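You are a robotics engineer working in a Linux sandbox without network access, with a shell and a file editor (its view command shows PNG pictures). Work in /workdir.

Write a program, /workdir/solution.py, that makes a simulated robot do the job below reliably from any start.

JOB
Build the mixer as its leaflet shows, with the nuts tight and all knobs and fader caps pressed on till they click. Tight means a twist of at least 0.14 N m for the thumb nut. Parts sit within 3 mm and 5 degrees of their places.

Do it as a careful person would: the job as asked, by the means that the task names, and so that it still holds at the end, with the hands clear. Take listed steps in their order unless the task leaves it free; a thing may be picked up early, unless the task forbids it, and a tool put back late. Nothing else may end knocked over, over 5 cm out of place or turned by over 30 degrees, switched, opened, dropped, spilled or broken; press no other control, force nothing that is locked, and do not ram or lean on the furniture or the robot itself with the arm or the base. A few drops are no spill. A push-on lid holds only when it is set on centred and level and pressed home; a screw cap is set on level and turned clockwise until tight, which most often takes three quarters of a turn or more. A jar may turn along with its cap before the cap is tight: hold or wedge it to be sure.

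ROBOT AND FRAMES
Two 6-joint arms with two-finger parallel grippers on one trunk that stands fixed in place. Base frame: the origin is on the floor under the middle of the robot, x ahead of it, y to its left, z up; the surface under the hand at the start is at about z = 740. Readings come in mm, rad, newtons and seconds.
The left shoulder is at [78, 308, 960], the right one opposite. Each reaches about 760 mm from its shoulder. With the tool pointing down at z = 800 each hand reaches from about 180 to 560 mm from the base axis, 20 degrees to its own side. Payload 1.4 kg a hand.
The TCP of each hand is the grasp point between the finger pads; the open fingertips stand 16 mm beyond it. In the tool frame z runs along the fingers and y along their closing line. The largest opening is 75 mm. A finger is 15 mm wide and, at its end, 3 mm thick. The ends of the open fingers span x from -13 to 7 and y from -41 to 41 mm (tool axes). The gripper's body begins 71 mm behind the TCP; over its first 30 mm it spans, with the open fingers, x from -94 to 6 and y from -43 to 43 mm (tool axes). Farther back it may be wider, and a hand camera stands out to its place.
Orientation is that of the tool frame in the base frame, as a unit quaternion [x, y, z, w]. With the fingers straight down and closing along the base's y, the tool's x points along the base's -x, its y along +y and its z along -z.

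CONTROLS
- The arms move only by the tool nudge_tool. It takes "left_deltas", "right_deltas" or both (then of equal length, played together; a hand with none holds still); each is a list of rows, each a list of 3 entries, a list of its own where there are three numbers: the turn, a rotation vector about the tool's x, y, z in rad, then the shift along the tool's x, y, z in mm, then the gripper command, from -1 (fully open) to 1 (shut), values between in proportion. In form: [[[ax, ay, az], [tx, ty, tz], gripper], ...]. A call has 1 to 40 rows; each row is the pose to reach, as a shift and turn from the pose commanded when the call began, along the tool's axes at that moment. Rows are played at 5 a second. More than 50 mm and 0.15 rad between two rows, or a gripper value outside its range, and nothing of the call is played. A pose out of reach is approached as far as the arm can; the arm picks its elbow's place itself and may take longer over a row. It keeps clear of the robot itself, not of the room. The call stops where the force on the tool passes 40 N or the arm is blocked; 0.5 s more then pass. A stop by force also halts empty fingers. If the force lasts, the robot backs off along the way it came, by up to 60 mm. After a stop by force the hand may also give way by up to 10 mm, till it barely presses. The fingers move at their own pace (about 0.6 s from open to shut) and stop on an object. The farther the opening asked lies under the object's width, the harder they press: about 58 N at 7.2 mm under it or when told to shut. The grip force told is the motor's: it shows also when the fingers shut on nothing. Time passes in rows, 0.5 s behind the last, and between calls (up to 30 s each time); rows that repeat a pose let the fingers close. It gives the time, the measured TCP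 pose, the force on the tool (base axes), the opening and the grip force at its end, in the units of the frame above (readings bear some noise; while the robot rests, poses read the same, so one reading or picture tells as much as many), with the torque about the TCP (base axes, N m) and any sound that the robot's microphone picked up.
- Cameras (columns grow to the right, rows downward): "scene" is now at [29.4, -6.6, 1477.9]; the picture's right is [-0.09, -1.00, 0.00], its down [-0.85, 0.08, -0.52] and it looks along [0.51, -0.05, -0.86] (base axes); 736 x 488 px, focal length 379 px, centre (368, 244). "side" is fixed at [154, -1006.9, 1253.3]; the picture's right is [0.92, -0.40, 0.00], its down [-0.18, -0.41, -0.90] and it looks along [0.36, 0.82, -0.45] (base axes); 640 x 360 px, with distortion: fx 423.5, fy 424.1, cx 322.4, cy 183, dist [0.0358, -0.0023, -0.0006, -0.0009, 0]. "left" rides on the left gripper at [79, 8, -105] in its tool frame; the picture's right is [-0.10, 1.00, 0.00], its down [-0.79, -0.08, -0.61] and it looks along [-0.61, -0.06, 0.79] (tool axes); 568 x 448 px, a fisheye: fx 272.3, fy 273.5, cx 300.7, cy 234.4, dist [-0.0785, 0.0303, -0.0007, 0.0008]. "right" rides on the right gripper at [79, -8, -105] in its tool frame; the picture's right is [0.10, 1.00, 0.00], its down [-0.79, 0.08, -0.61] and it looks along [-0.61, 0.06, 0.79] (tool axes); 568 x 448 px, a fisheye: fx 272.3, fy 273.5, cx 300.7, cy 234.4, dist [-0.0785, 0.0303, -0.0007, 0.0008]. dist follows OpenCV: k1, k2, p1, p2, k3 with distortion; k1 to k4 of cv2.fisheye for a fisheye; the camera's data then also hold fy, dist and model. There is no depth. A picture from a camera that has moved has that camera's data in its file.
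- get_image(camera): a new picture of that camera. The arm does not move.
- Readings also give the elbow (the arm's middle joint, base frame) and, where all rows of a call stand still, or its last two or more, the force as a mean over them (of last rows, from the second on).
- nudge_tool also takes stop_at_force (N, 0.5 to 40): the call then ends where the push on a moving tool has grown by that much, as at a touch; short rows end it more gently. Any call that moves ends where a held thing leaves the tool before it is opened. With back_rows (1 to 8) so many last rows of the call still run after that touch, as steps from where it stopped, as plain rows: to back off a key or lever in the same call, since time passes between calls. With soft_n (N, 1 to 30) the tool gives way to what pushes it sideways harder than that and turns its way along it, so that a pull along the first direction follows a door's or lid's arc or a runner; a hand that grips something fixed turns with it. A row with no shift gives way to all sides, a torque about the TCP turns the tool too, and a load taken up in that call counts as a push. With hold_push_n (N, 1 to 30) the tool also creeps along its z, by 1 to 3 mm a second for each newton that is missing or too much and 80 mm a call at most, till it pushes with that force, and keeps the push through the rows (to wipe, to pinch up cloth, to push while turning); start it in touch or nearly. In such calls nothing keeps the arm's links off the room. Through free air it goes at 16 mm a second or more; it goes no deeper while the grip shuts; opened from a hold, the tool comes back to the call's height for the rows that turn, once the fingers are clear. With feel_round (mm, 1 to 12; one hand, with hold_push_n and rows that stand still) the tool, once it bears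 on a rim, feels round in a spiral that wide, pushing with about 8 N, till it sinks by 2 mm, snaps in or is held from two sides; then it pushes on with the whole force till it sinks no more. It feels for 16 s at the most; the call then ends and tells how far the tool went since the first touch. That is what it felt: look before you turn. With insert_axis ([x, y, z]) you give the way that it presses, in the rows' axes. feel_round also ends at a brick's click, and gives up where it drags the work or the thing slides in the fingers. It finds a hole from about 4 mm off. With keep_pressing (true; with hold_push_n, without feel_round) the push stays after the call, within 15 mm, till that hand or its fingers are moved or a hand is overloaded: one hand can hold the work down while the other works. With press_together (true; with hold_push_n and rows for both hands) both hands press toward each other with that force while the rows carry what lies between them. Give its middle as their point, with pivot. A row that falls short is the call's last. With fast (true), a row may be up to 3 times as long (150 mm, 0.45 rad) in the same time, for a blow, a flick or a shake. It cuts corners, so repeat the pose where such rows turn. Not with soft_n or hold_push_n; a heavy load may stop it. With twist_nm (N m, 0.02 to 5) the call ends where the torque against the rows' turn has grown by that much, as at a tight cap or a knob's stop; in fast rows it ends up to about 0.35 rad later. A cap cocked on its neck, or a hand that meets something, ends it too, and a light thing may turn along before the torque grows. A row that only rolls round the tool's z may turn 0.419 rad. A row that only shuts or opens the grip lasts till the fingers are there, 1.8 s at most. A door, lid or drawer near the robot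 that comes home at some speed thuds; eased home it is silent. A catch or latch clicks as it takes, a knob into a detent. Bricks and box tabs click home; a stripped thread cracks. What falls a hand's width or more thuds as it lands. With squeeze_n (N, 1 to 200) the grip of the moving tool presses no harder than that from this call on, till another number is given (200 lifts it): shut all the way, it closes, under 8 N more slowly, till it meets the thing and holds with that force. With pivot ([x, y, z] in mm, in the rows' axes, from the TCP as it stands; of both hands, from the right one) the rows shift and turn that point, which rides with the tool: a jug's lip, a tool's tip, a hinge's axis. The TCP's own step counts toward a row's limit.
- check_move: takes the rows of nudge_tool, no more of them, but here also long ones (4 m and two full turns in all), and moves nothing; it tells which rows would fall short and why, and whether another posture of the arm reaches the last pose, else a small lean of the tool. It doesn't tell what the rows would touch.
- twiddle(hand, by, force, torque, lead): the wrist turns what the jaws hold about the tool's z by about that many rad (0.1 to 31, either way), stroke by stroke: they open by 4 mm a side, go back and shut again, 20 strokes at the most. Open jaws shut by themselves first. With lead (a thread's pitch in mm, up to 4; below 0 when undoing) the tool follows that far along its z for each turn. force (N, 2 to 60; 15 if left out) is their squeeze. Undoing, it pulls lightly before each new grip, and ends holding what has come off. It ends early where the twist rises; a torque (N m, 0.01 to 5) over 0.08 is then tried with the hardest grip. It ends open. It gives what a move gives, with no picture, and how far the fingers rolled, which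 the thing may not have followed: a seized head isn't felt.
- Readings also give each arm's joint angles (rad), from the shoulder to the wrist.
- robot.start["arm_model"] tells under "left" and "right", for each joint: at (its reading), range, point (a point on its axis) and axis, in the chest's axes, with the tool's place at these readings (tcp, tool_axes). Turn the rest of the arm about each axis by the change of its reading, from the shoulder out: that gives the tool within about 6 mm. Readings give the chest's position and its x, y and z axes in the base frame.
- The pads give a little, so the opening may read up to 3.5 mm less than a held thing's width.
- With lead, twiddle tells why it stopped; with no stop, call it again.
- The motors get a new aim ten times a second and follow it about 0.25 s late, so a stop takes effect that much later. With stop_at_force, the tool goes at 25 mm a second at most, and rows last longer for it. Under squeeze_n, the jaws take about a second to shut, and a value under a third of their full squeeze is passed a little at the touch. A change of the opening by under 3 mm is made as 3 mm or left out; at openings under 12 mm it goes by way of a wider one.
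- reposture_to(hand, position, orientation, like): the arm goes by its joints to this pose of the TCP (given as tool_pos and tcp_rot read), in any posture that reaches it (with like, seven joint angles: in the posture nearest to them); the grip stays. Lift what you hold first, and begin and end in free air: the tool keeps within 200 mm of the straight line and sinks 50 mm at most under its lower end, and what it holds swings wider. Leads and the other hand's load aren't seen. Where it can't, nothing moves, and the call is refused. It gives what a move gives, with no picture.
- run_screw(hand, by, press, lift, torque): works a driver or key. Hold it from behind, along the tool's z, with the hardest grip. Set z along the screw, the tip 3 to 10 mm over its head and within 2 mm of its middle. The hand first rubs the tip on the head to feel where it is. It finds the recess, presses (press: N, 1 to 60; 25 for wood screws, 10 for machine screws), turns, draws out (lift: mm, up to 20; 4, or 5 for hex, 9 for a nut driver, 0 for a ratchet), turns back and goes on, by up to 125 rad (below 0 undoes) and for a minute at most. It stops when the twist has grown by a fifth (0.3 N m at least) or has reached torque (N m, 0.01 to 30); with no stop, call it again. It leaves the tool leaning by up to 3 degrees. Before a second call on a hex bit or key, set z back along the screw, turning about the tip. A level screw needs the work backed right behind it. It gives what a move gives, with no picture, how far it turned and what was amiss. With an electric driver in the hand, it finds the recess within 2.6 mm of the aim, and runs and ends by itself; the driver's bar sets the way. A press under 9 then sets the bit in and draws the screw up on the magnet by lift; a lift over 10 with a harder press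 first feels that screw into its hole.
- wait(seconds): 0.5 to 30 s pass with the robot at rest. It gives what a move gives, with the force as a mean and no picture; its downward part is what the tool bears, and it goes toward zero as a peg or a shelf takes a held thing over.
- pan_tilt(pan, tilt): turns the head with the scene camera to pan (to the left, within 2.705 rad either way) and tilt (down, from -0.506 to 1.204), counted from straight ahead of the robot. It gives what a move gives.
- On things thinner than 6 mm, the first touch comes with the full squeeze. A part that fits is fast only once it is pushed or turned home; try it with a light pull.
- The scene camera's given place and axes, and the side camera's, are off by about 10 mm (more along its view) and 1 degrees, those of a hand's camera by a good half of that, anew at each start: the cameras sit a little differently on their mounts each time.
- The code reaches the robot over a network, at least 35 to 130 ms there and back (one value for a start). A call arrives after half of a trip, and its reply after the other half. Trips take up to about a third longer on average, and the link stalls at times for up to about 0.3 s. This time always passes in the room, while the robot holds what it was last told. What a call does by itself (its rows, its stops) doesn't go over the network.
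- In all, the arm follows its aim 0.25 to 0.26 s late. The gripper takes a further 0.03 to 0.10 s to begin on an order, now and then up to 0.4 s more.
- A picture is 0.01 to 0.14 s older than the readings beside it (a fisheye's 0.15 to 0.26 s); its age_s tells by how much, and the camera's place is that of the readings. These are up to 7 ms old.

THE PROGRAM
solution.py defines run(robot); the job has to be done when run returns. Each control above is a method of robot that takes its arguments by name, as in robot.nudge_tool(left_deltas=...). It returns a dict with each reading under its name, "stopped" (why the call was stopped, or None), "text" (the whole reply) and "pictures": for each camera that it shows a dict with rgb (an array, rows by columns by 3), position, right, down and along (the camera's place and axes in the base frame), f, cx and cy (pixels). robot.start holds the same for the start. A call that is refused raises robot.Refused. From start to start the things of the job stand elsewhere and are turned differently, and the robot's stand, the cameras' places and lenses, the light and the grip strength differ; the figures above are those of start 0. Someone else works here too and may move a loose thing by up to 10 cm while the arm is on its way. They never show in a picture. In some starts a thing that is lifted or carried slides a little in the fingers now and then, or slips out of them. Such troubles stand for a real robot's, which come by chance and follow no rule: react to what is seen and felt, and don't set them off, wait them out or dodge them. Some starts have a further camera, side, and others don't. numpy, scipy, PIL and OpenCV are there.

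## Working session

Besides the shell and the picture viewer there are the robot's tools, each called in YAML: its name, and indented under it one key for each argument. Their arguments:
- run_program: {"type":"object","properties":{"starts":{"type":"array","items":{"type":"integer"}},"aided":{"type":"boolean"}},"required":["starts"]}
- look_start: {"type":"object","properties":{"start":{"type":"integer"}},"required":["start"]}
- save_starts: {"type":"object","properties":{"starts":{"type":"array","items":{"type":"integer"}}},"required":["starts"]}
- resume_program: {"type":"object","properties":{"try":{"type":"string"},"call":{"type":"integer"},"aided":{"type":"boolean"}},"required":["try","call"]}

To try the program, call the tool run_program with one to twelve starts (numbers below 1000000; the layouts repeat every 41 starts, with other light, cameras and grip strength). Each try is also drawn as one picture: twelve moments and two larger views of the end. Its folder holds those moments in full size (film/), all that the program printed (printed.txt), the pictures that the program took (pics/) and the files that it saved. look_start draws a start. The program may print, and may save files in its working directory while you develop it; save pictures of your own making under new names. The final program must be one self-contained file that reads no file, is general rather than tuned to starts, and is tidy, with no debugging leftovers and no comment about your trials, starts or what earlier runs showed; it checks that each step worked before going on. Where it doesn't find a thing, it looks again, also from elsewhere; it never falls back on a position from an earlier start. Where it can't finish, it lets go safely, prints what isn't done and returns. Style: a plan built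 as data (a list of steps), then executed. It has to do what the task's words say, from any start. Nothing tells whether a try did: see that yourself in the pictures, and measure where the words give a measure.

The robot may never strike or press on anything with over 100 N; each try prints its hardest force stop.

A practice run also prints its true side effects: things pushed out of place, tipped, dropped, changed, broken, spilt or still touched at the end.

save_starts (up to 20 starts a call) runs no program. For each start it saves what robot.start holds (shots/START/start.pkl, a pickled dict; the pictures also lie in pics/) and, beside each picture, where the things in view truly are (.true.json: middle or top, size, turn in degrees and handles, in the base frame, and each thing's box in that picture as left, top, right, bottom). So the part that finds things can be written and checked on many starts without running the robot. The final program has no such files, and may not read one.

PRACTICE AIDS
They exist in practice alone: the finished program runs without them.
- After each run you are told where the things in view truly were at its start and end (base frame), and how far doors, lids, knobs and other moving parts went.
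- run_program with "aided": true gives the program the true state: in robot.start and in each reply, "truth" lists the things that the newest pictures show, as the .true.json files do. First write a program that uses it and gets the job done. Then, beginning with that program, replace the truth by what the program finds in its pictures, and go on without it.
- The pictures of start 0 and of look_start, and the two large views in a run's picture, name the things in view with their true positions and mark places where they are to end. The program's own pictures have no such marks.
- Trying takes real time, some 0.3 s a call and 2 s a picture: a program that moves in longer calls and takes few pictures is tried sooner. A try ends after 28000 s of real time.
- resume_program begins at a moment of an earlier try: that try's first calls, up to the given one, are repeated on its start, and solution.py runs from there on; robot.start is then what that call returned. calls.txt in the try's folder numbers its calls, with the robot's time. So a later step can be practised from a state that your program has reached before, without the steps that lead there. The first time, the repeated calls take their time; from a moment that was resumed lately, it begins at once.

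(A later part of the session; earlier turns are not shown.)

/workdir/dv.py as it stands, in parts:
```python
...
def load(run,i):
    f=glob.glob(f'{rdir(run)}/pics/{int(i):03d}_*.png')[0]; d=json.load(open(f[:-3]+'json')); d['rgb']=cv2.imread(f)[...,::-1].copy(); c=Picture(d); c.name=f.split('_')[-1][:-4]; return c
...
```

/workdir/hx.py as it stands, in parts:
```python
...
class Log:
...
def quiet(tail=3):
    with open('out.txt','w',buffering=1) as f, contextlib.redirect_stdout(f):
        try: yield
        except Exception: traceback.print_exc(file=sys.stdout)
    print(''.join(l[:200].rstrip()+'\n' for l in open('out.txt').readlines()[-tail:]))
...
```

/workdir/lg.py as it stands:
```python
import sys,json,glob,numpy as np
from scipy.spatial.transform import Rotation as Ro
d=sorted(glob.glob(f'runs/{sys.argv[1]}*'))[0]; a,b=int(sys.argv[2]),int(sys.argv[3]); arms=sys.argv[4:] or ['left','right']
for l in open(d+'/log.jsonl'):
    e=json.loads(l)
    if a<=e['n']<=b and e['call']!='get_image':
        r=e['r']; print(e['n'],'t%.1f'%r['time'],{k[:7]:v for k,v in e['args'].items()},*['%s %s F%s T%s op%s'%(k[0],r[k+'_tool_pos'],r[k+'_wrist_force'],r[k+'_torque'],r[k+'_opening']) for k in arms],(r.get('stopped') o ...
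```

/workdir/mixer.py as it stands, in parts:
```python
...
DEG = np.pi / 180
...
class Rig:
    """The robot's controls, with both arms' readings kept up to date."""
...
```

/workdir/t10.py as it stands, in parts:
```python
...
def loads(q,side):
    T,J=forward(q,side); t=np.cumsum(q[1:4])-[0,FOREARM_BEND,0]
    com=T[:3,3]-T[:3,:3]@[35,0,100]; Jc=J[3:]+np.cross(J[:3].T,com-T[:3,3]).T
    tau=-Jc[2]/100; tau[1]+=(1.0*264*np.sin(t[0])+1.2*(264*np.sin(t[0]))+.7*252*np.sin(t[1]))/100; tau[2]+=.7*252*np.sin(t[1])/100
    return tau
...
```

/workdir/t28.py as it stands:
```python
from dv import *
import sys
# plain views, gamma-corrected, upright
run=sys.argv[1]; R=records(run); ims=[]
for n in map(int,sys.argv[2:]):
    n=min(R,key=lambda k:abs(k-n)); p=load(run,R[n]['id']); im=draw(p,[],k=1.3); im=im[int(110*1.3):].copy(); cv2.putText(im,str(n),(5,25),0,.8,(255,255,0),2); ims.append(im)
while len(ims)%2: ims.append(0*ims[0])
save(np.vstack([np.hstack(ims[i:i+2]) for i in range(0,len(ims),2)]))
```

run_program:
  starts: [0,10,24]
  aided: true

```text
start 0: the program ran to its end; ended at 235 s after 168 calls; force stops 0; side effects: none; picture: runs/031_start0/film.png
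truly, at the start (base frame, mm): mixer case middle [610.0, -85.0, 770.0], turned 85.0 degrees; channel card middle [631.0, 248.0, 776.0], turned -92.0 degrees; channel card middle [627.0, 116.0, 776.0], turned -92.0 degrees; channel card middle [629.0, 204.0, 776.0], turned -92.0 degrees; main card middle [628.0, 160.0, 776.0], turned -92.0 degrees; faceplate middle [660.0, -494.0, 758.0], turned -61.0 degrees; thumb nut middle [385.0, -99.0, 746.0], turned -27.0 degrees; thumb nut middle [387.0, 224.0, 746.0], turned 61.0 degrees; thumb nut middle [439.0, -151.0, 746.0], turned 87.0 degrees; thumb nut middle [468.0, -368.0, 746.0], turned 169.0 degrees; red knob middle [432.0, 250.0, 749.0], turned 65.0 degrees; red knob middle [435.0, 160.0, 749.0], turned -9.0 degrees; red knob middle [473.0, -208.0, 749.0], turned 107.0 degrees; blue knob middle [502.0, 291.0, 749.0], turned 120.0 degrees; blue knob middle [473.0, -452.0, 749.0], turned 177.0 degrees; blue knob middle [472.0, -289.0, 749.0], turned 170.0 degrees
truly, at the end (base frame, mm): mixer case middle [431.0, -39.0, 769.0], turned 2.0 degrees; channel card middle [631.0, 248.0, 776.0], turned -92.0 degrees; channel card middle [627.0, 116.0, 776.0], turned -92.0 degrees; channel card middle [629.0, 204.0, 776.0], turned -92.0 degrees; main card middle [628.0, 160.0, 776.0], turned -92.0 degrees; faceplate middle [660.0, -494.0, 758.0], turned -61.0 degrees; thumb nut middle [367.0, -476.0, 746.0], turned -88.0 degrees; thumb nut middle [387.0, 224.0, 746.0], turned 61.0 degrees; thumb nut middle [419.0, -284.0, 746.0], turned 64.0 degrees; thumb nut middle [468.0, -368.0, 746.0], turned 169.0 degrees; red knob middle [432.0, 250.0, 749.0], turned 65.0 degrees; red knob middle [370.0, 285.0, 749.0],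 turned 5.0 degrees; red knob middle [371.0, -313.0, 749.0], turned 17.0 degrees; blue knob middle [502.0, 291.0, 749.0], turned 120.0 degrees; blue knob middle [473.0, -452.0, 749.0], turned 177.0 degrees; blue knob middle [472.0, -289.0, 749.0], turned 170.0 degrees
Not done: case in front of the robot, card of channel 1

start 10: the program ran to its end; ended at 594 s after 378 calls; force stops 2, the hardest at 40 N; side effects: none; picture: runs/031_start10/film.png
truly, at the start (base frame, mm): mixer case middle [622.0, 4.0, 770.0], turned 76.0 degrees; channel card middle [627.0, 383.0, 776.0], turned -75.0 degrees; channel card middle [661.0, 255.0, 776.0], turned -75.0 degrees; channel card middle [639.0, 340.0, 776.0], turned -75.0 degrees; main card middle [650.0, 298.0, 776.0], turned -75.0 degrees; faceplate middle [673.0, -339.0, 758.0], turned -117.0 degrees; thumb nut middle [406.0, 168.0, 746.0], turned -79.0 degrees; thumb nut middle [463.0, 183.0, 746.0], turned -93.0 degrees; thumb nut middle [499.0, -210.0, 746.0], turned 146.0 degrees; thumb nut middle [501.0, -269.0, 746.0], turned -100.0 degrees; red knob middle [375.0, 292.0, 749.0], turned -67.0 degrees; red knob middle [508.0, 349.0, 749.0], turned -15.0 degrees; red knob middle [508.0, -319.0, 749.0], turned 105.0 degrees; blue knob middle [507.0, 429.0, 749.0], turned 22.0 degrees; blue knob middle [492.0, -382.0, 749.0], turned -76.0 degrees; blue knob middle [523.0, 476.0, 749.0], turned -145.0 degrees
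truly, at the end (base frame, mm): mixer case middle [502.0, -47.0, 770.0], turned 164.0 degrees; channel card middle [627.0, 383.0, 776.0], turned -75.0 degrees; channel card middle [661.0, 255.0, 776.0], turned -75.0 degrees; channel card middle [639.0, 340.0, 776.0], turned -75.0 degrees; main card middle [650.0, 298.0, 776.0], turned -75.0 degrees; faceplate middle [673.0, -339.0, 758.0], turned -117.0 degrees; thumb nut middle [367.0, 358.0, 746.0], turned -50.0 degrees; thumb nut middle [428.0, 312.0, 746.0], turned -78.0 degrees; thumb nut middle [434.0, -255.0, 746.0], turned 131.0 degrees; thumb nut middle [501.0, -269.0, 746.0], turned -100.0 degrees; red knob middle [375.0, 292.0, 749.0], turned -67.0 degrees; red knob middle [508.0, 349.0, 749.0], turned -15.0 degrees; red knob middle [508.0, -319.0, 749.0], turned 105.0 degrees; blue knob middle [507.0, 429.0, 749.0], turned 22.0 degrees; blue knob middle [492.0, -382.0, 749.0], turned -76.0 degrees; blue knob middle [523.0, 476.0, 749.0], turned -145.0 degrees
Not done: case in front of the robot, card of channel 1

start 24: the program ran to its end; ended at 403 s after 251 calls; force stops 0; side effects: none; picture: runs/031_start24/film.png
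truly, at the start (base frame, mm): mixer case middle [541.0, -95.0, 770.0], turned 91.0 degrees; channel card middle [566.0, 287.0, 776.0], turned -105.0 degrees; channel card middle [531.0, 159.0, 776.0], turned -105.0 degrees; channel card middle [554.0, 244.0, 776.0], turned -105.0 degrees; main card middle [543.0, 202.0, 776.0], turned -105.0 degrees; faceplate middle [578.0, -443.0, 758.0], turned 109.0 degrees; thumb nut middle [284.0, 78.0, 746.0], turned -12.0 degrees; thumb nut middle [325.0, 116.0, 746.0], turned 163.0 degrees; thumb nut middle [385.0, -111.0, 746.0], turned 64.0 degrees; thumb nut middle [328.0, -355.0, 746.0], turned -171.0 degrees; red knob middle [328.0, -25.0, 749.0], turned -136.0 degrees; red knob middle [377.0, 138.0, 749.0], turned -96.0 degrees; red knob middle [388.0, -291.0, 749.0], turned -106.0 degrees; blue knob middle [329.0, 34.0, 749.0], turned 124.0 degrees; blue knob middle [373.0, -229.0, 749.0], turned 35.0 degrees; blue knob middle [328.0, 249.0, 749.0], turned -60.0 degrees
truly, at the end (base frame, mm): mixer case middle [429.0, -66.0, 770.0], turned 151.0 degrees; channel card middle [566.0, 287.0, 776.0], turned -105.0 degrees; channel card middle [531.0, 159.0, 776.0], turned -105.0 degrees; channel card middle [554.0, 244.0, 776.0], turned -105.0 degrees; main card middle [543.0, 202.0, 776.0], turned -105.0 degrees; faceplate middle [578.0, -443.0, 758.0], turned 109.0 degrees; thumb nut middle [284.0, 78.0, 746.0], turned -12.0 degrees; thumb nut middle [261.0, 139.0, 746.0], turned 159.0 degrees; thumb nut middle [266.0, -167.0, 746.0], turned 53.0 degrees; thumb nut middle [328.0, -355.0, 746.0], turned -171.0 degrees; red knob middle [267.0, 11.0, 749.0], turned -121.0 degrees; red knob middle [377.0, 138.0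, 749.0], turned -96.0 degrees; red knob middle [388.0, -291.0, 749.0], turned -106.0 degrees; blue knob middle [275.0, 199.0, 749.0], turned 154.0 degrees; blue knob middle [373.0, -229.0, 749.0], turned 35.0 degrees; blue knob middle [328.0, 249.0, 749.0], turned -60.0 degrees
Not done: case in front of the robot, card of channel 1
```

```bash
cd /workdir; for s in 0 10 24; do echo == $s; grep -v 'see \|pick\|set_down' runs/031_start$s/out.txt | cut -c1-150 | head -42; done
```

```text
== 0
STEP case in front of the robot #0 t0
[0-2] free_hands -> 
SURVEY #24 case(619.6,-71.5,740.0;86.1) rack(632.4,196.5,740.0;-90.3) plate(680.0,-480.2,740.0;-59.7) cap(440,-15) red(434,259) red(439,171) red(488,-
[92-98] hover L(op22.1) case (114.2,82.4,69.6;-116.1) 14 1.50 -> (621.9,-72.1,740.2;86.1)
[99-104] hover R(op21.5) case (-113.3,-69.2,69.6;-71.1) 14 1.50 -> (621.9,-70.0,741.1;86.3)
[91-115] drag_case path70>(440.0,30.0,740.0;-90.0) -> 
[116-121] hover L(op22.1) case (-112.0,76.1,69.5;-3.1) 14 1.50 -> (439.3,-28.9,740.4;3.1)
    #126  right hand out of reach, approached as far as the arm can: row 2 (row 2: the arm would meet the other arm; short by 6.0 mm and 0.0 rad)
    #127  right hand out of reach, approached as far as the arm can: row 1 (row 1: the arm would meet the other arm; short by 12.0 mm and 0.017 rad)
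    #128  right hand out of reach, approached as far as the arm can: row 1 (row 1: the arm would meet the other arm; short by 17.0 mm and 0.017 rad)
    #130  right hand out of reach, approached as far as the arm can: row 1 (row 1: the arm would meet the other arm; short by 18.0 mm and 0.017 rad)
    #131  right hand out of reach, approached as far as the arm can: row 1 (row 1: the arm would meet the other arm; short by 25.0 mm and 0.017 rad)
    #132  right hand out of reach, approached as far as the arm can: row 1 (row 1: the arm would meet the other arm; short by 25.0 mm and 0.017 rad)
[123-133] hover RAISED Trouble('the case is not where it was')
[115-133] drag_case RAISED Trouble('the case is not where it was')
case in front of the robot: the case is not where it was
    #136  left hand out of reach, approached as far as the arm can: row 1 (row 1: the arm would meet the other arm; short by 10.0 mm and 0.0 rad)
    #137  right hand out of reach, approached as far as the arm can: row 2 (row 2: the arm would meet the other arm; short by 7.0 mm and 0.0 rad)
    #139  right hand out of reach, approached as far as the arm can: row 1 (row 1: the arm would meet the other arm; short by 11.0 mm and 0.017 rad)
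    #140  left hand out of reach, approached as far as the arm can: row 1 (row 1: the arm would meet the other arm; short by 32.0 mm and 0.0 rad)
[133-140] free_hands RAISED Trouble('the left arm was stopped on its way')
case in front of the robot: the left arm was stopped on its way
    #143  left hand out of reach, approached as far as the arm can: row 1 (row 1: the arm would meet the other arm; short by 11.0 mm and 0.0 rad)
    #144  right hand out of reach, approached as far as the arm can: row 1 (row 1: the arm would meet the other arm; short by 3.0 mm and 0.0 rad)
    #146  right hand out of reach, approached as far as the arm can: row 1 (row 1: the arm would meet the other arm; short by 13.0 mm and 0.017 rad)
    #147  left hand out of reach, approached as far as the arm can: row 1 (row 1: the arm would meet the other arm; short by 29.0 mm and 0.0 rad)
[140-147] free_hands RAISED Trouble('the left arm was stopped on its way')
case in front of the robot: the left arm was stopped on its way
    #150  left hand out of reach, approached as far as the arm can: row 1 (row 1: the arm would meet the other arm; short by 12.0 mm and 0.0 rad)
    #151  right hand out of reach, approached as far as the arm can: row 1 (row 1: the arm would meet the other arm; short by 4.0 mm and 0.0 rad)
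    #153  right hand out of reach, approached as far as the arm can: row 1 (row 1: the arm would meet the other arm; short by 10.0 mm and 0.017 rad)
    #154  left hand out of reach, approached as far as the arm can: row 1 (row 1: the arm would meet the other arm; short by 30.0 mm and 0.0 rad)
[147-154] free_hands RAISED Trouble('the left arm was stopped on its way')
case in front of the robot: the left arm was stopped on its way
    #157  left hand out of reach, approached as far as the arm can: row 1 (row 1: the arm would meet the other arm; short by 12.0 mm and 0.0 rad)
    #158  right hand out of reach, approached as far as the arm can: row 1 (row 1: the arm would meet the other arm; short by 4.0 mm and 0.0 rad)
    #160  right hand out of reach, approached as far as the arm can: row 1 (row 1: the arm would meet the other arm; short by 12.0 mm and 0.017 rad)
    #161  left hand out of reach, approached as far as the arm can: row 1 (row 1: the arm would meet the other arm; short by 30.0 mm and 0.0 rad)
[154-161] free_hands RAISED Trouble('the left arm was stopped on its way')
case in front of the robot: the left arm was stopped on its way
    #164  left hand out of reach, approached as far as the arm can: row 1 (row 1: the arm would meet the other arm; short by 12.0 mm and 0.0 rad)
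    #165  right hand out of reach, approached as far as the arm can: row 1 (row 1: the arm would meet the other arm; short by 4.0 mm and 0.0 rad)
== 10
STEP case in front of the robot #0 t0
[0-2] free_hands -> 
SURVEY #24 case(618.4,-2.4,740.0;74.6) rack(645.2,312.1,740.0;-76.4) plate(667.1,-348.1,740.0;-118.0) yellow(400,-189) cap(411,-0) cap(421,75) nut(406
[91-95] hover L(op21.7) case (111.0,83.2,69.6;-89.6) 14 1.50 -> (620.8,-3.7,739.7;74.4)
[96-104] hover R(op22.0) case (-112.9,-69.1,69.6;-74.6) 14 1.50 -> (620.5,-0.7,741.5;74.8)
    #107 stopped in row 21 (left hand): the force on the tool passed its limit at 40 N (the readings are from after the stop); the commanded pose is n
[90-112] drag_case RAISED Trouble('the case stuck on its way')
case in front of the robot: the case stuck on its way
[112-114] free_hands -> 
SURVEY #136 case(455.3,29.0,740.0;62.0) rack(645.1,313.2,740.0;-76.2) plate(668.1,-347.3,740.0;-117.8) cap(367,221) cap(429,251) red(503,-326) yellow(
[137-142] hover L(op22.0) case (109.2,-68.3,68.8;-77.0) 14 1.50 -> (456.8,26.6,742.0;61.7)
[144-150] hover R(op22.0) case (-111.5,-75.1,69.5;-62.0) 14 1.50 -> (455.1,27.9,739.1;61.7)
[136-160] drag_case path53>(470.0,0.0,740.0;-90.0) -> 
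[206-212] hover L(op22.0) case (111.2,78.1,69.8;-94.7) 14 1.50 -> (496.2,20.4,740.3;64.8)
[214-219] hover R(op22.4) case (-111.4,76.9,69.5;-64.7) 14 1.50 -> (495.4,19.5,740.1;64.7)
[205-228] drag_case path69>(460.0,0.0,740.0;-90.0) -> 
[229-233] hover L(op22.0) case (115.2,-74.8,70.2;-164.5) 14 1.50 -> (512.2,-62.1,740.3;134.1)
[234-240] hover R(op22.0) case (-107.3,82.6,69.2;-119.5) 14 1.50 -> (515.1,-62.8,739.6;134.6)
    #244 stopped in row 15 (right hand): the force on the tool passed its limit at 40 N (the readings are from after the stop); the commanded pose is 
[228-249] drag_case RAISED Trouble('the case stuck on its way')
case in front of the robot: the case stuck on its way
[249-251] free_hands -> 
SURVEY #273 case(498.5,-53.9,740.0;163.2) rack(645.7,311.4,740.0;-76.3) plate(666.8,-349.6,740.0;-118.0) cap(368,-246) cap(430,249) red(502,-328) nut(
[274-279] hover L(op22.0) case (116.0,-75.8,70.2;-178.2) 14 1.50 -> (499.9,-52.9,740.1;162.9)
[281-287] hover RAISED Trouble('the case is not where it was')
[273-287] drag_case RAISED Trouble('the case is not where it was')
case in front of the robot: the case is not where it was
[287-295] free_hands -> 
SURVEY #317 case(498.8,-53.7,740.0;163.1) rack(645.9,310.8,740.0;-76.4) plate(666.8,-349.7,740.0;-118.0) cap(368,-245) nut(428,-259) cap(430,249) red(
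[318-323] hover L(op22.0) case (116.0,-75.8,70.2;-178.1) 14 1.50 -> (500.2,-52.9,740.7;162.9)
[324-329] hover RAISED Trouble('the case is not where it was')
[317-329] drag_case RAISED Trouble('the case is not where it was')
case in front of the robot: the case is not where it was
[329-337] free_hands -> 
SURVEY #359 case(498.7,-54.1,740.0;163.0) rack(646.2,310.2,740.0;-76.4) plate(666.5,-350.4,740.0;-118.1) cap(367,218) nut(428,-260) cap(368,-246) red(
[360-364] hover L(op22.0) case (116.0,-75.8,70.2;-178.0) 14 1.50 -> (500.2,-53.5,740.2;162.9)
[365-370] hover RAISED Trouble('the case is not where it was')
[359-370] drag_case RAISED Trouble('the case is not where it was')
case in front of the robot: the case is not where it was
[370-378] free_hands -> 
Not done: case in front of the robot, card of channel 1
== 24
STEP case in front of the robot #0 t0
[0-1] free_hands -> 
SURVEY #23 case(524.9,-104.0,740.0;90.5) rack(535.5,214.6,740.0;-106.0) plate(559.6,-453.0,740.0;108.6) red(370,-298) yellow(378,-44) cap(399,248) red
case in front of the robot: the nut part is not where it was
[56-60] free_hands -> 
SURVEY #82 case(524.3,-104.0,740.0;90.4) rack(535.1,214.5,740.0;-106.0) plate(558.8,-453.4,740.0;108.6) cap(399,247) red(362,131) yellow(250,-55) nut(
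[139-144] hover L(op22.4) case (112.8,-69.5,69.9;-105.4) 14 1.50 -> (524.5,-105.1,741.3;90.3)
[146-152] hover R(op22.1) case (-112.6,82.0,70.1;-75.4) 14 1.50 -> (525.9,-102.5,739.5;90.6)
    #155 stopped in row 34 (right hand): the arm was blocked; the commanded pose is now the measured one
[138-160] drag_case RAISED Trouble('the case stuck on its way')
case in front of the robot: the case stuck on its way
[160-162] free_hands -> 
SURVEY #184 case(413.9,-74.9,740.0;150.4) rack(535.3,213.9,740.0;-106.1) plate(558.4,-454.5,740.0;108.5) red(362,131) cap(399,246) red(373,-299) blue(
    #185 stopped in row 28 (right hand): the arm was blocked (arm near the robot's body); the commanded pose is now the measured one right hand out of
case in front of the robot: the right arm was stopped on its way
[185-189] free_hands -> 
SURVEY #211 case(413.5,-74.9,740.0;150.4) rack(535.3,213.7,740.0;-106.1) plate(558.2,-454.3,740.0;108.5) cap(399,249) red(362,130) red(369,-298) red(2
    #216  right hand out of reach, approached as far as the arm can: row 4 (row 4: the arm would meet the robot's body; short by 29.0 mm and 0.0 rad)
    #217  right hand out of reach, approached as far as the arm can: row 1 (row 1: the arm would meet the robot's body; short by 26.0 mm and 0.0 rad)
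    #218  right hand out of reach, approached as far as the arm can: row 1 (row 1: the arm would meet the robot's body; short by 24.0 mm and 0.0 rad)
    #219  right hand out of reach, approached as far as the arm can: row 1 (row 1: the arm would meet the robot's body; short by 5.0 mm and 0.0 rad)
    #220  right hand out of reach, approached as far as the arm can: row 1 (row 1: the arm would meet the robot's body; short by 3.0 mm and 0.0 rad)
case in front of the robot: the right hand met something
    #221  right hand out of reach, approached as far as the arm can: row 1 (row 1: the arm would meet the robot's body; short by 4.0 mm and 0.0 rad)
[220-224] free_hands -> 
SURVEY #246 case(413.3,-74.9,740.0;150.4) rack(535.3,213.7,740.0;-106.1) plate(558.1,-454.3,740.0;108.6) cap(399,246) red(369,-298) red(363,130) blue(
    #247 stopped in row 30 (right hand): the arm was blocked (arm near the robot's body); the commanded pose is now the measured one right hand out of
case in front of the robot: the right arm was stopped on its way
[247-251] free_hands -> 
Not done: case in front of the robot, card of channel 1
```

```bash
cd /workdir; python3 lg.py 031_start10 105 108 | cut -c1-200;python3 lg.py 031_start10 152 156 | cut -c1-200; python3 lg.py 031_start10 242 245 | cut -c1-200;python3 lg.py 031_start24 153 156 | cut -c1-200; python3 lg.py 031_start0 106 110 | cut -c1-200; python3 lg.py 030_start7 90 94 | cut -c1-200; python3 - <<'E'
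from mixer import *
import pickle
s=pickle.load(open('shots/0/start.pkl','rb')); print(s.keys()); print({k:v for k,v in s['arm_model'].items() if k not in('left','right')})
E
```

```text
105 t165.9 {'right_d': 4, 'stop_at': 20} l [574.2, 135.8, 805.0] F[-1.5, 0.5, 2.1] T[0.07, 0.08, 0.02] op21.7 r [660.7, -119.2, 816.7] F[6.2, 2.5, -0.1] T[-0.02, 0.04, 0.02] op22.0 
106 t167.4 {'left_de': 3, 'right_d': 3, 'squeeze': 200} l [574.8, 135.9, 805.7] F[2.6, -1.2, 3.6] T[0.11, 0.08, 0.0] op4.9 r [660.6, -118.9, 816.8] F[-0.2, -0.8, -0.5] T[0.07, -0.07, -0.01] op4.9 
107 t172.2 {'left_de': 36, 'right_d': 36} l [440.5, 169.7, 805.5] F[-2.4, -0.9, 2.8] T[0.36, 0.05, 0.06] op5.3 r [464.1, -94.8, 812.6] F[-3.2, -1.4, -3.9] T[0.09, -0.06, -0.06] op4.9 stopped in row 21
108 t173.2 {'left_de': 2, 'right_d': 2} l [440.8, 170.1, 805.5] F[-1.6, -0.2, 4.1] T[0.2, 0.01, -0.01] op5.3 r [463.6, -93.5, 814.7] F[0.3, 0.4, -8.2] T[0.03, -0.04, -0.08] op4.9 
152 t239.4 {'right_d': 2} l [571.2, 99.8, 804.3] F[1.5, -0.2, 0.9] T[0.03, 0.05, -0.01] op22.0 r [471.1, -96.2, 808.7] F[6.9, 2.8, -0.5] T[-0.01, 0.05, -0.04] op22.0 
153 t240.9 {'left_de': 3, 'right_d': 3, 'squeeze': 200} l [571.3, 100.5, 804.5] F[-0.2, 0.1, 0.2] T[-0.03, 0.0, 0.05] op4.9 r [470.5, -96.8, 808.2] F[1.5, 0.4, -0.1] T[-0.03, 0.02, -0.03] op4.9 
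154 t243.1 {'left_de': 8, 'right_d': 8} l [603.6, 105.7, 805.2] F[-10.6, 2.8, 5.4] T[-0.18, 0.04, 0.06] op4.9 r [515.8, -99.2, 812.1] F[-5.9, -4.0, -8.8] T[0.14, 0.04, -0.01] op4.9 
155 t244.8 {'left_de': 5, 'right_d': 5} l [611.2, 103.5, 805.2] F[-12.9, 4.1, 8.1] T[-0.08, 0.06, 0.08] op4.9 r [516.6, -98.5, 813.4] F[-3.8, -4.6, -5.6] T[0.2, 0.04, -0.08] op4.9 
156 t246.5 {'left_de': 5, 'right_d': 5} l [610.4, 103.8, 805.6] F[1.0, -1.5, 1.9] T[0.14, 0.03, 0.06] op4.9 r [517.3, -100.3, 809.4] F[3.8, 0.0, -0.2] T[0.23, -0.01, -0.02] op4.9 
242 t373.5 {'right_d': 2} l [488.0, 81.9, 806.5] F[-0.1, 0.8, 3.8] T[0.05, -0.06, 0.03] op22.0 r [535.8, -188.8, 811.9] F[1.1, 0.4, 1.1] T[-0.02, 0.11, 0.02] op22.0 
243 t374.9 {'left_de': 3, 'right_d': 3, 'squeeze': 200} l [488.3, 81.4, 807.2] F[1.9, -0.8, 3.2] T[0.08, 0.13, -0.03] op4.9 r [535.7, -187.9, 811.7] F[-0.1, -0.6, 1.6] T[-0.04, 0.07, 0.0] op4.9 
244 t378.5 {'left_de': 18, 'right_d': 18} l [414.5, 62.0, 807.7] F[-2.2, -3.4, -4.8] T[0.1, -0.09, 0.04] op5.3 r [588.8, -145.6, 812.8] F[5.6, 1.7, 1.5] T[0.0, 0.15, 0.01] op4.9 stopped in row 15 (rig
245 t379.9 {'left_de': 4, 'right_d': 4} l [414.0, 61.6, 807.3] F[2.4, -2.5, 0.6] T[0.02, 0.06, 0.02] op4.9 r [588.2, -145.8, 811.2] F[2.8, 0.0, 5.4] T[0.06, 0.03, 0.03] op4.9 
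153 t228.1 {'right_d': 4, 'stop_at': 20} l [608.6, 7.0, 818.9] F[-4.3, 2.3, -0.4] T[0.0, -0.04, 0.03] op22.4 r [459.5, -202.0, 820.2] F[-0.9, -0.8, 1.1] T[0.02, -0.01, 0.03] op22.1 
154 t229.5 {'left_de': 3, 'right_d': 3, 'squeeze': 200} l [608.3, 7.8, 818.1] F[5.9, -2.9, 0.6] T[0.03, 0.08, 0.0] op5.1 r [459.5, -202.1, 820.4] F[0.0, -1.1, 0.7] T[0.08, 0.04, 0.06] op5.1 
155 t236.8 {'left_de': 34, 'right_d': 34} l [355.7, 40.9, 815.6] F[0.8, 1.1, 0.4] T[-0.12, 0.11, 0.0] op5.4 r [490.2, -174.3, 810.3] F[0.0, -2.5, 4.0] T[0.27, 0.34, 0.04] op5.8 stopped in row 34 (righ
156 t237.8 {'left_de': 2, 'right_d': 2} l [356.2, 41.2, 814.8] F[-6.4, 5.1, 10.1] T[-0.38, 0.02, 0.0] op5.4 r [490.3, -174.2, 810.5] F[3.7, -1.2, 3.1] T[0.41, 0.27, 0.07] op5.8 
106 t163.3 {'right_d': 2} l [542.6, 35.2, 806.3] F[-0.8, 0.4, 1.5] T[0.04, 0.06, 0.03] op22.1 r [672.0, -206.0, 799.9] F[1.6, 0.7, -0.1] T[0.01, 0.01, 0.0] op21.5 
107 t164.7 {'left_de': 3, 'right_d': 3, 'squeeze': 200} l [543.0, 33.9, 806.8] F[-3.1, 2.3, 1.2] T[-0.03, -0.08, -0.02] op5.0 r [673.4, -207.1, 800.6] F[-3.4, -1.7, -0.6] T[-0.01, 0.09, -0.05] op5.0 
108 t173.3 {'left_de': 40, 'right_d': 40} l [527.3, 47.4, 806.3] F[-12.1, 9.6, 8.7] T[-0.21, 0.03, -0.06] op5.0 r [315.2, -134.1, 804.5] F[4.6, -4.3, -3.4] T[0.17, 0.76, 0.71] op5.0 
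109 t174.5 {'left_de': 3, 'right_d': 3} l [527.4, 47.4, 806.4] F[-9.8, 8.7, 9.0] T[-0.21, 0.07, -0.12] op5.0 r [315.2, -134.0, 804.5] F[5.1, -4.9, -3.9] T[0.29, 0.56, 0.63] op5.0 
110 t176.0 {'left_de': 5, 'right_d': 5} l [541.4, 36.9, 806.8] F[-9.5, 7.3, 6.2] T[-0.15, 0.15, -0.11] op5.0 r [315.2, -126.4, 804.0] F[6.0, -7.4, -7.2] T[0.44, 0.25, 0.85] op5.0 
91 t142.6 {'right_d': 4, 'stop_at': 20} l [515.3, 123.0, 807.4] F[0.0, 0.4, 2.9] T[0.06, 0.03, 0.01] op21.8 r [517.6, -93.0, 810.7] F[-3.2, -1.9, 0.1] T[-0.03, 0.03, 0.02] op21.8 
92 t144.0 {'left_de': 3, 'right_d': 3, 'squeeze': 200} l [515.3, 122.6, 807.4] F[2.5, -0.4, 3.6] T[0.03, 0.02, 0.05] op5.0 r [517.5, -92.9, 810.6] F[1.7, 0.6, 2.5] T[-0.04, 0.05, 0.01] op5.0 
93 t148.2 {'left_de': 18, 'right_d': 18} l [362.4, 110.1, 809.5] F[4.8, -2.2, -5.5] T[0.04, -0.09, 0.0] op5.0 r [360.3, -101.5, 814.6] F[5.3, 2.0, -4.5] T[-0.02, -0.04, 0.01] op4.8 
94 t149.8 {'left_de': 5, 'right_d': 5} l [353.7, 110.3, 809.3] F[4.6, -3.6, -5.0] T[0.07, -0.06, -0.02] op5.0 r [351.9, -103.4, 814.7] F[5.2, 2.7, -5.2] T[-0.03, -0.07, 0.01] op4.8 
dict_keys(['stopped', 'text', 'time', 'left_tool_pos', 'left_tcp_rot', 'left_wrist_force', 'left_torque', 'left_opening', 'left_gripper_force', 'left_joint angles', 'left_elbow', 'right_tool_pos', 'right_tcp_rot', 'right_wrist_force', 'right_torque', 'right_opening', 'right_gripper_force', 'right_joint angles', 'right_elbow', 'chest position', 'chest axes', 'head pan, tilt', 'pictures', 'arm_model'])
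{}
```

View /workdir/runs/031_start24/film.png

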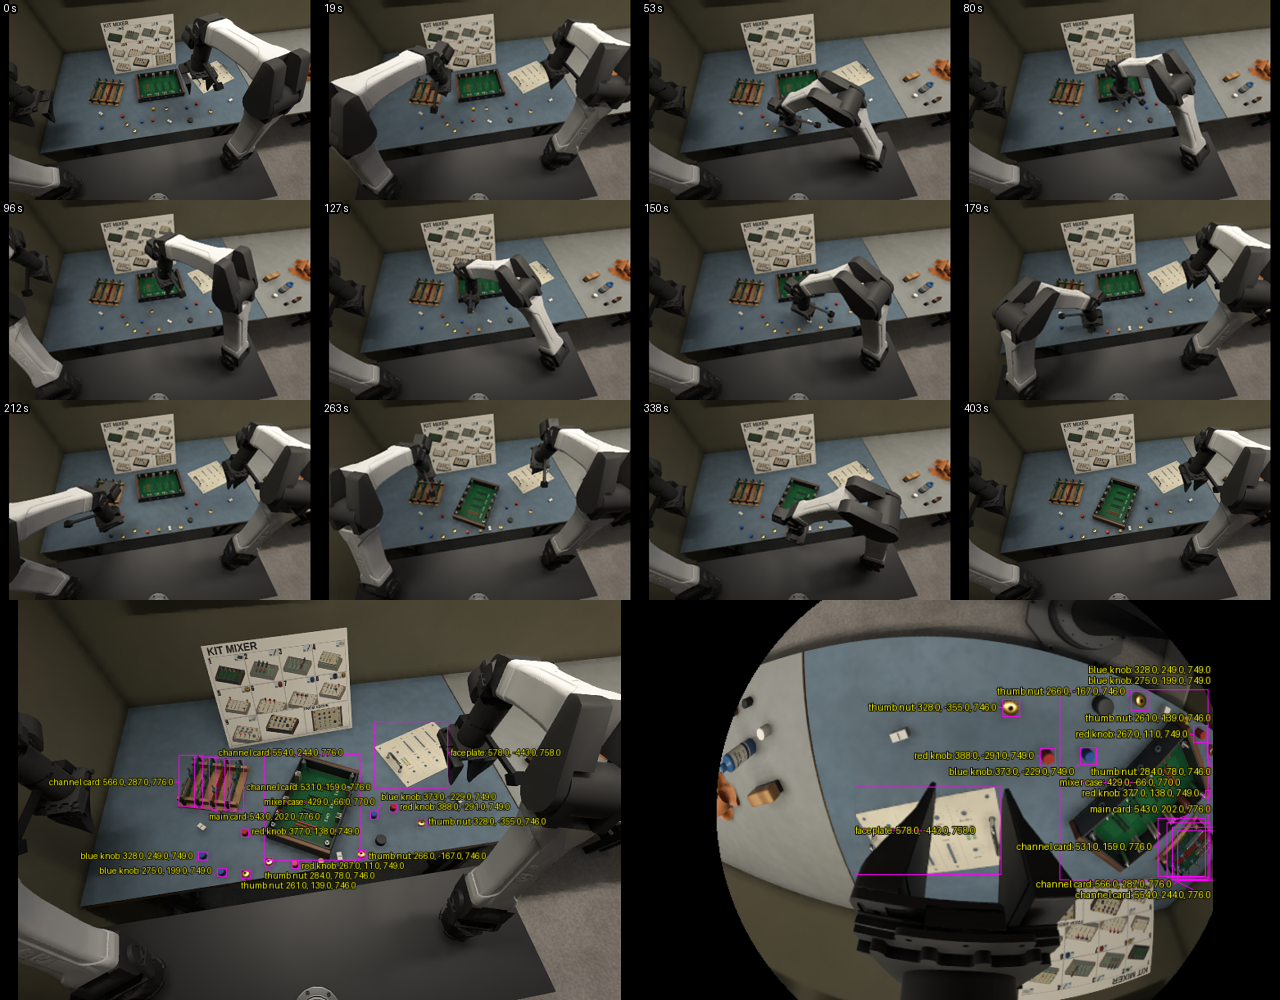

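```bash
cd /workdir; cat > solution.py <<'E'
import sys; sys.path.insert(0,'/workdir')
from hx import *
def run(robot):
    with quiet(60):
        robot=Log(robot); rig=Rig(robot)
        import json
        L=[json.loads(l) for l in open('/workdir/runs/031_start10/log.jsonl')]
        L0,R0=rig.left.reading,rig.right.reading
        print(L0[:3,3],R0[:3,3],np.arccos(-L0[2,2])/DEG,np.arccos(-R0[2,2])/DEG)
E
head -c 1500 runs/031_start10/calls.txt | tail -c 500; grep -n '^10[5-8]\|^ *10[5-8] ' runs/031_start10/calls.txt | cut -c1-400; python3 t28.py 031_start10 283 287 213 240
```

```text
0 81.8 s nudge_tool
51 83.3 s nudge_tool
52 85.6 s nudge_tool
53 87.7 s nudge_tool
54 87.9 s get_image
55 89.4 s nudge_tool
56 90.5 s nudge_tool
57 92.0 s nudge_tool
58 93.5 s nudge_tool
59 97.2 s nudge_tool
60 98.2 s nudge_tool
61 99.7 s nudge_tool
62 101.1 s nudge_tool
63 102.6 s nudge_tool
64 104.9 s nudge_tool
65 107.6 s nudge_tool
66 107.8 s get_image
67 109.3 s nudge_tool
68 110.4 s nudge_tool
69 111.9 s nudge_tool
70 113.4 s nudge_tool
71 116.5 s nudge_tool
72 117.6 s nudge_tool
73 118.8 105:105 165.9 s nudge_tool
106:106 167.4 s nudge_tool
107:107 172.2 s nudge_tool
108:108 173.2 s nudge_tool
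```

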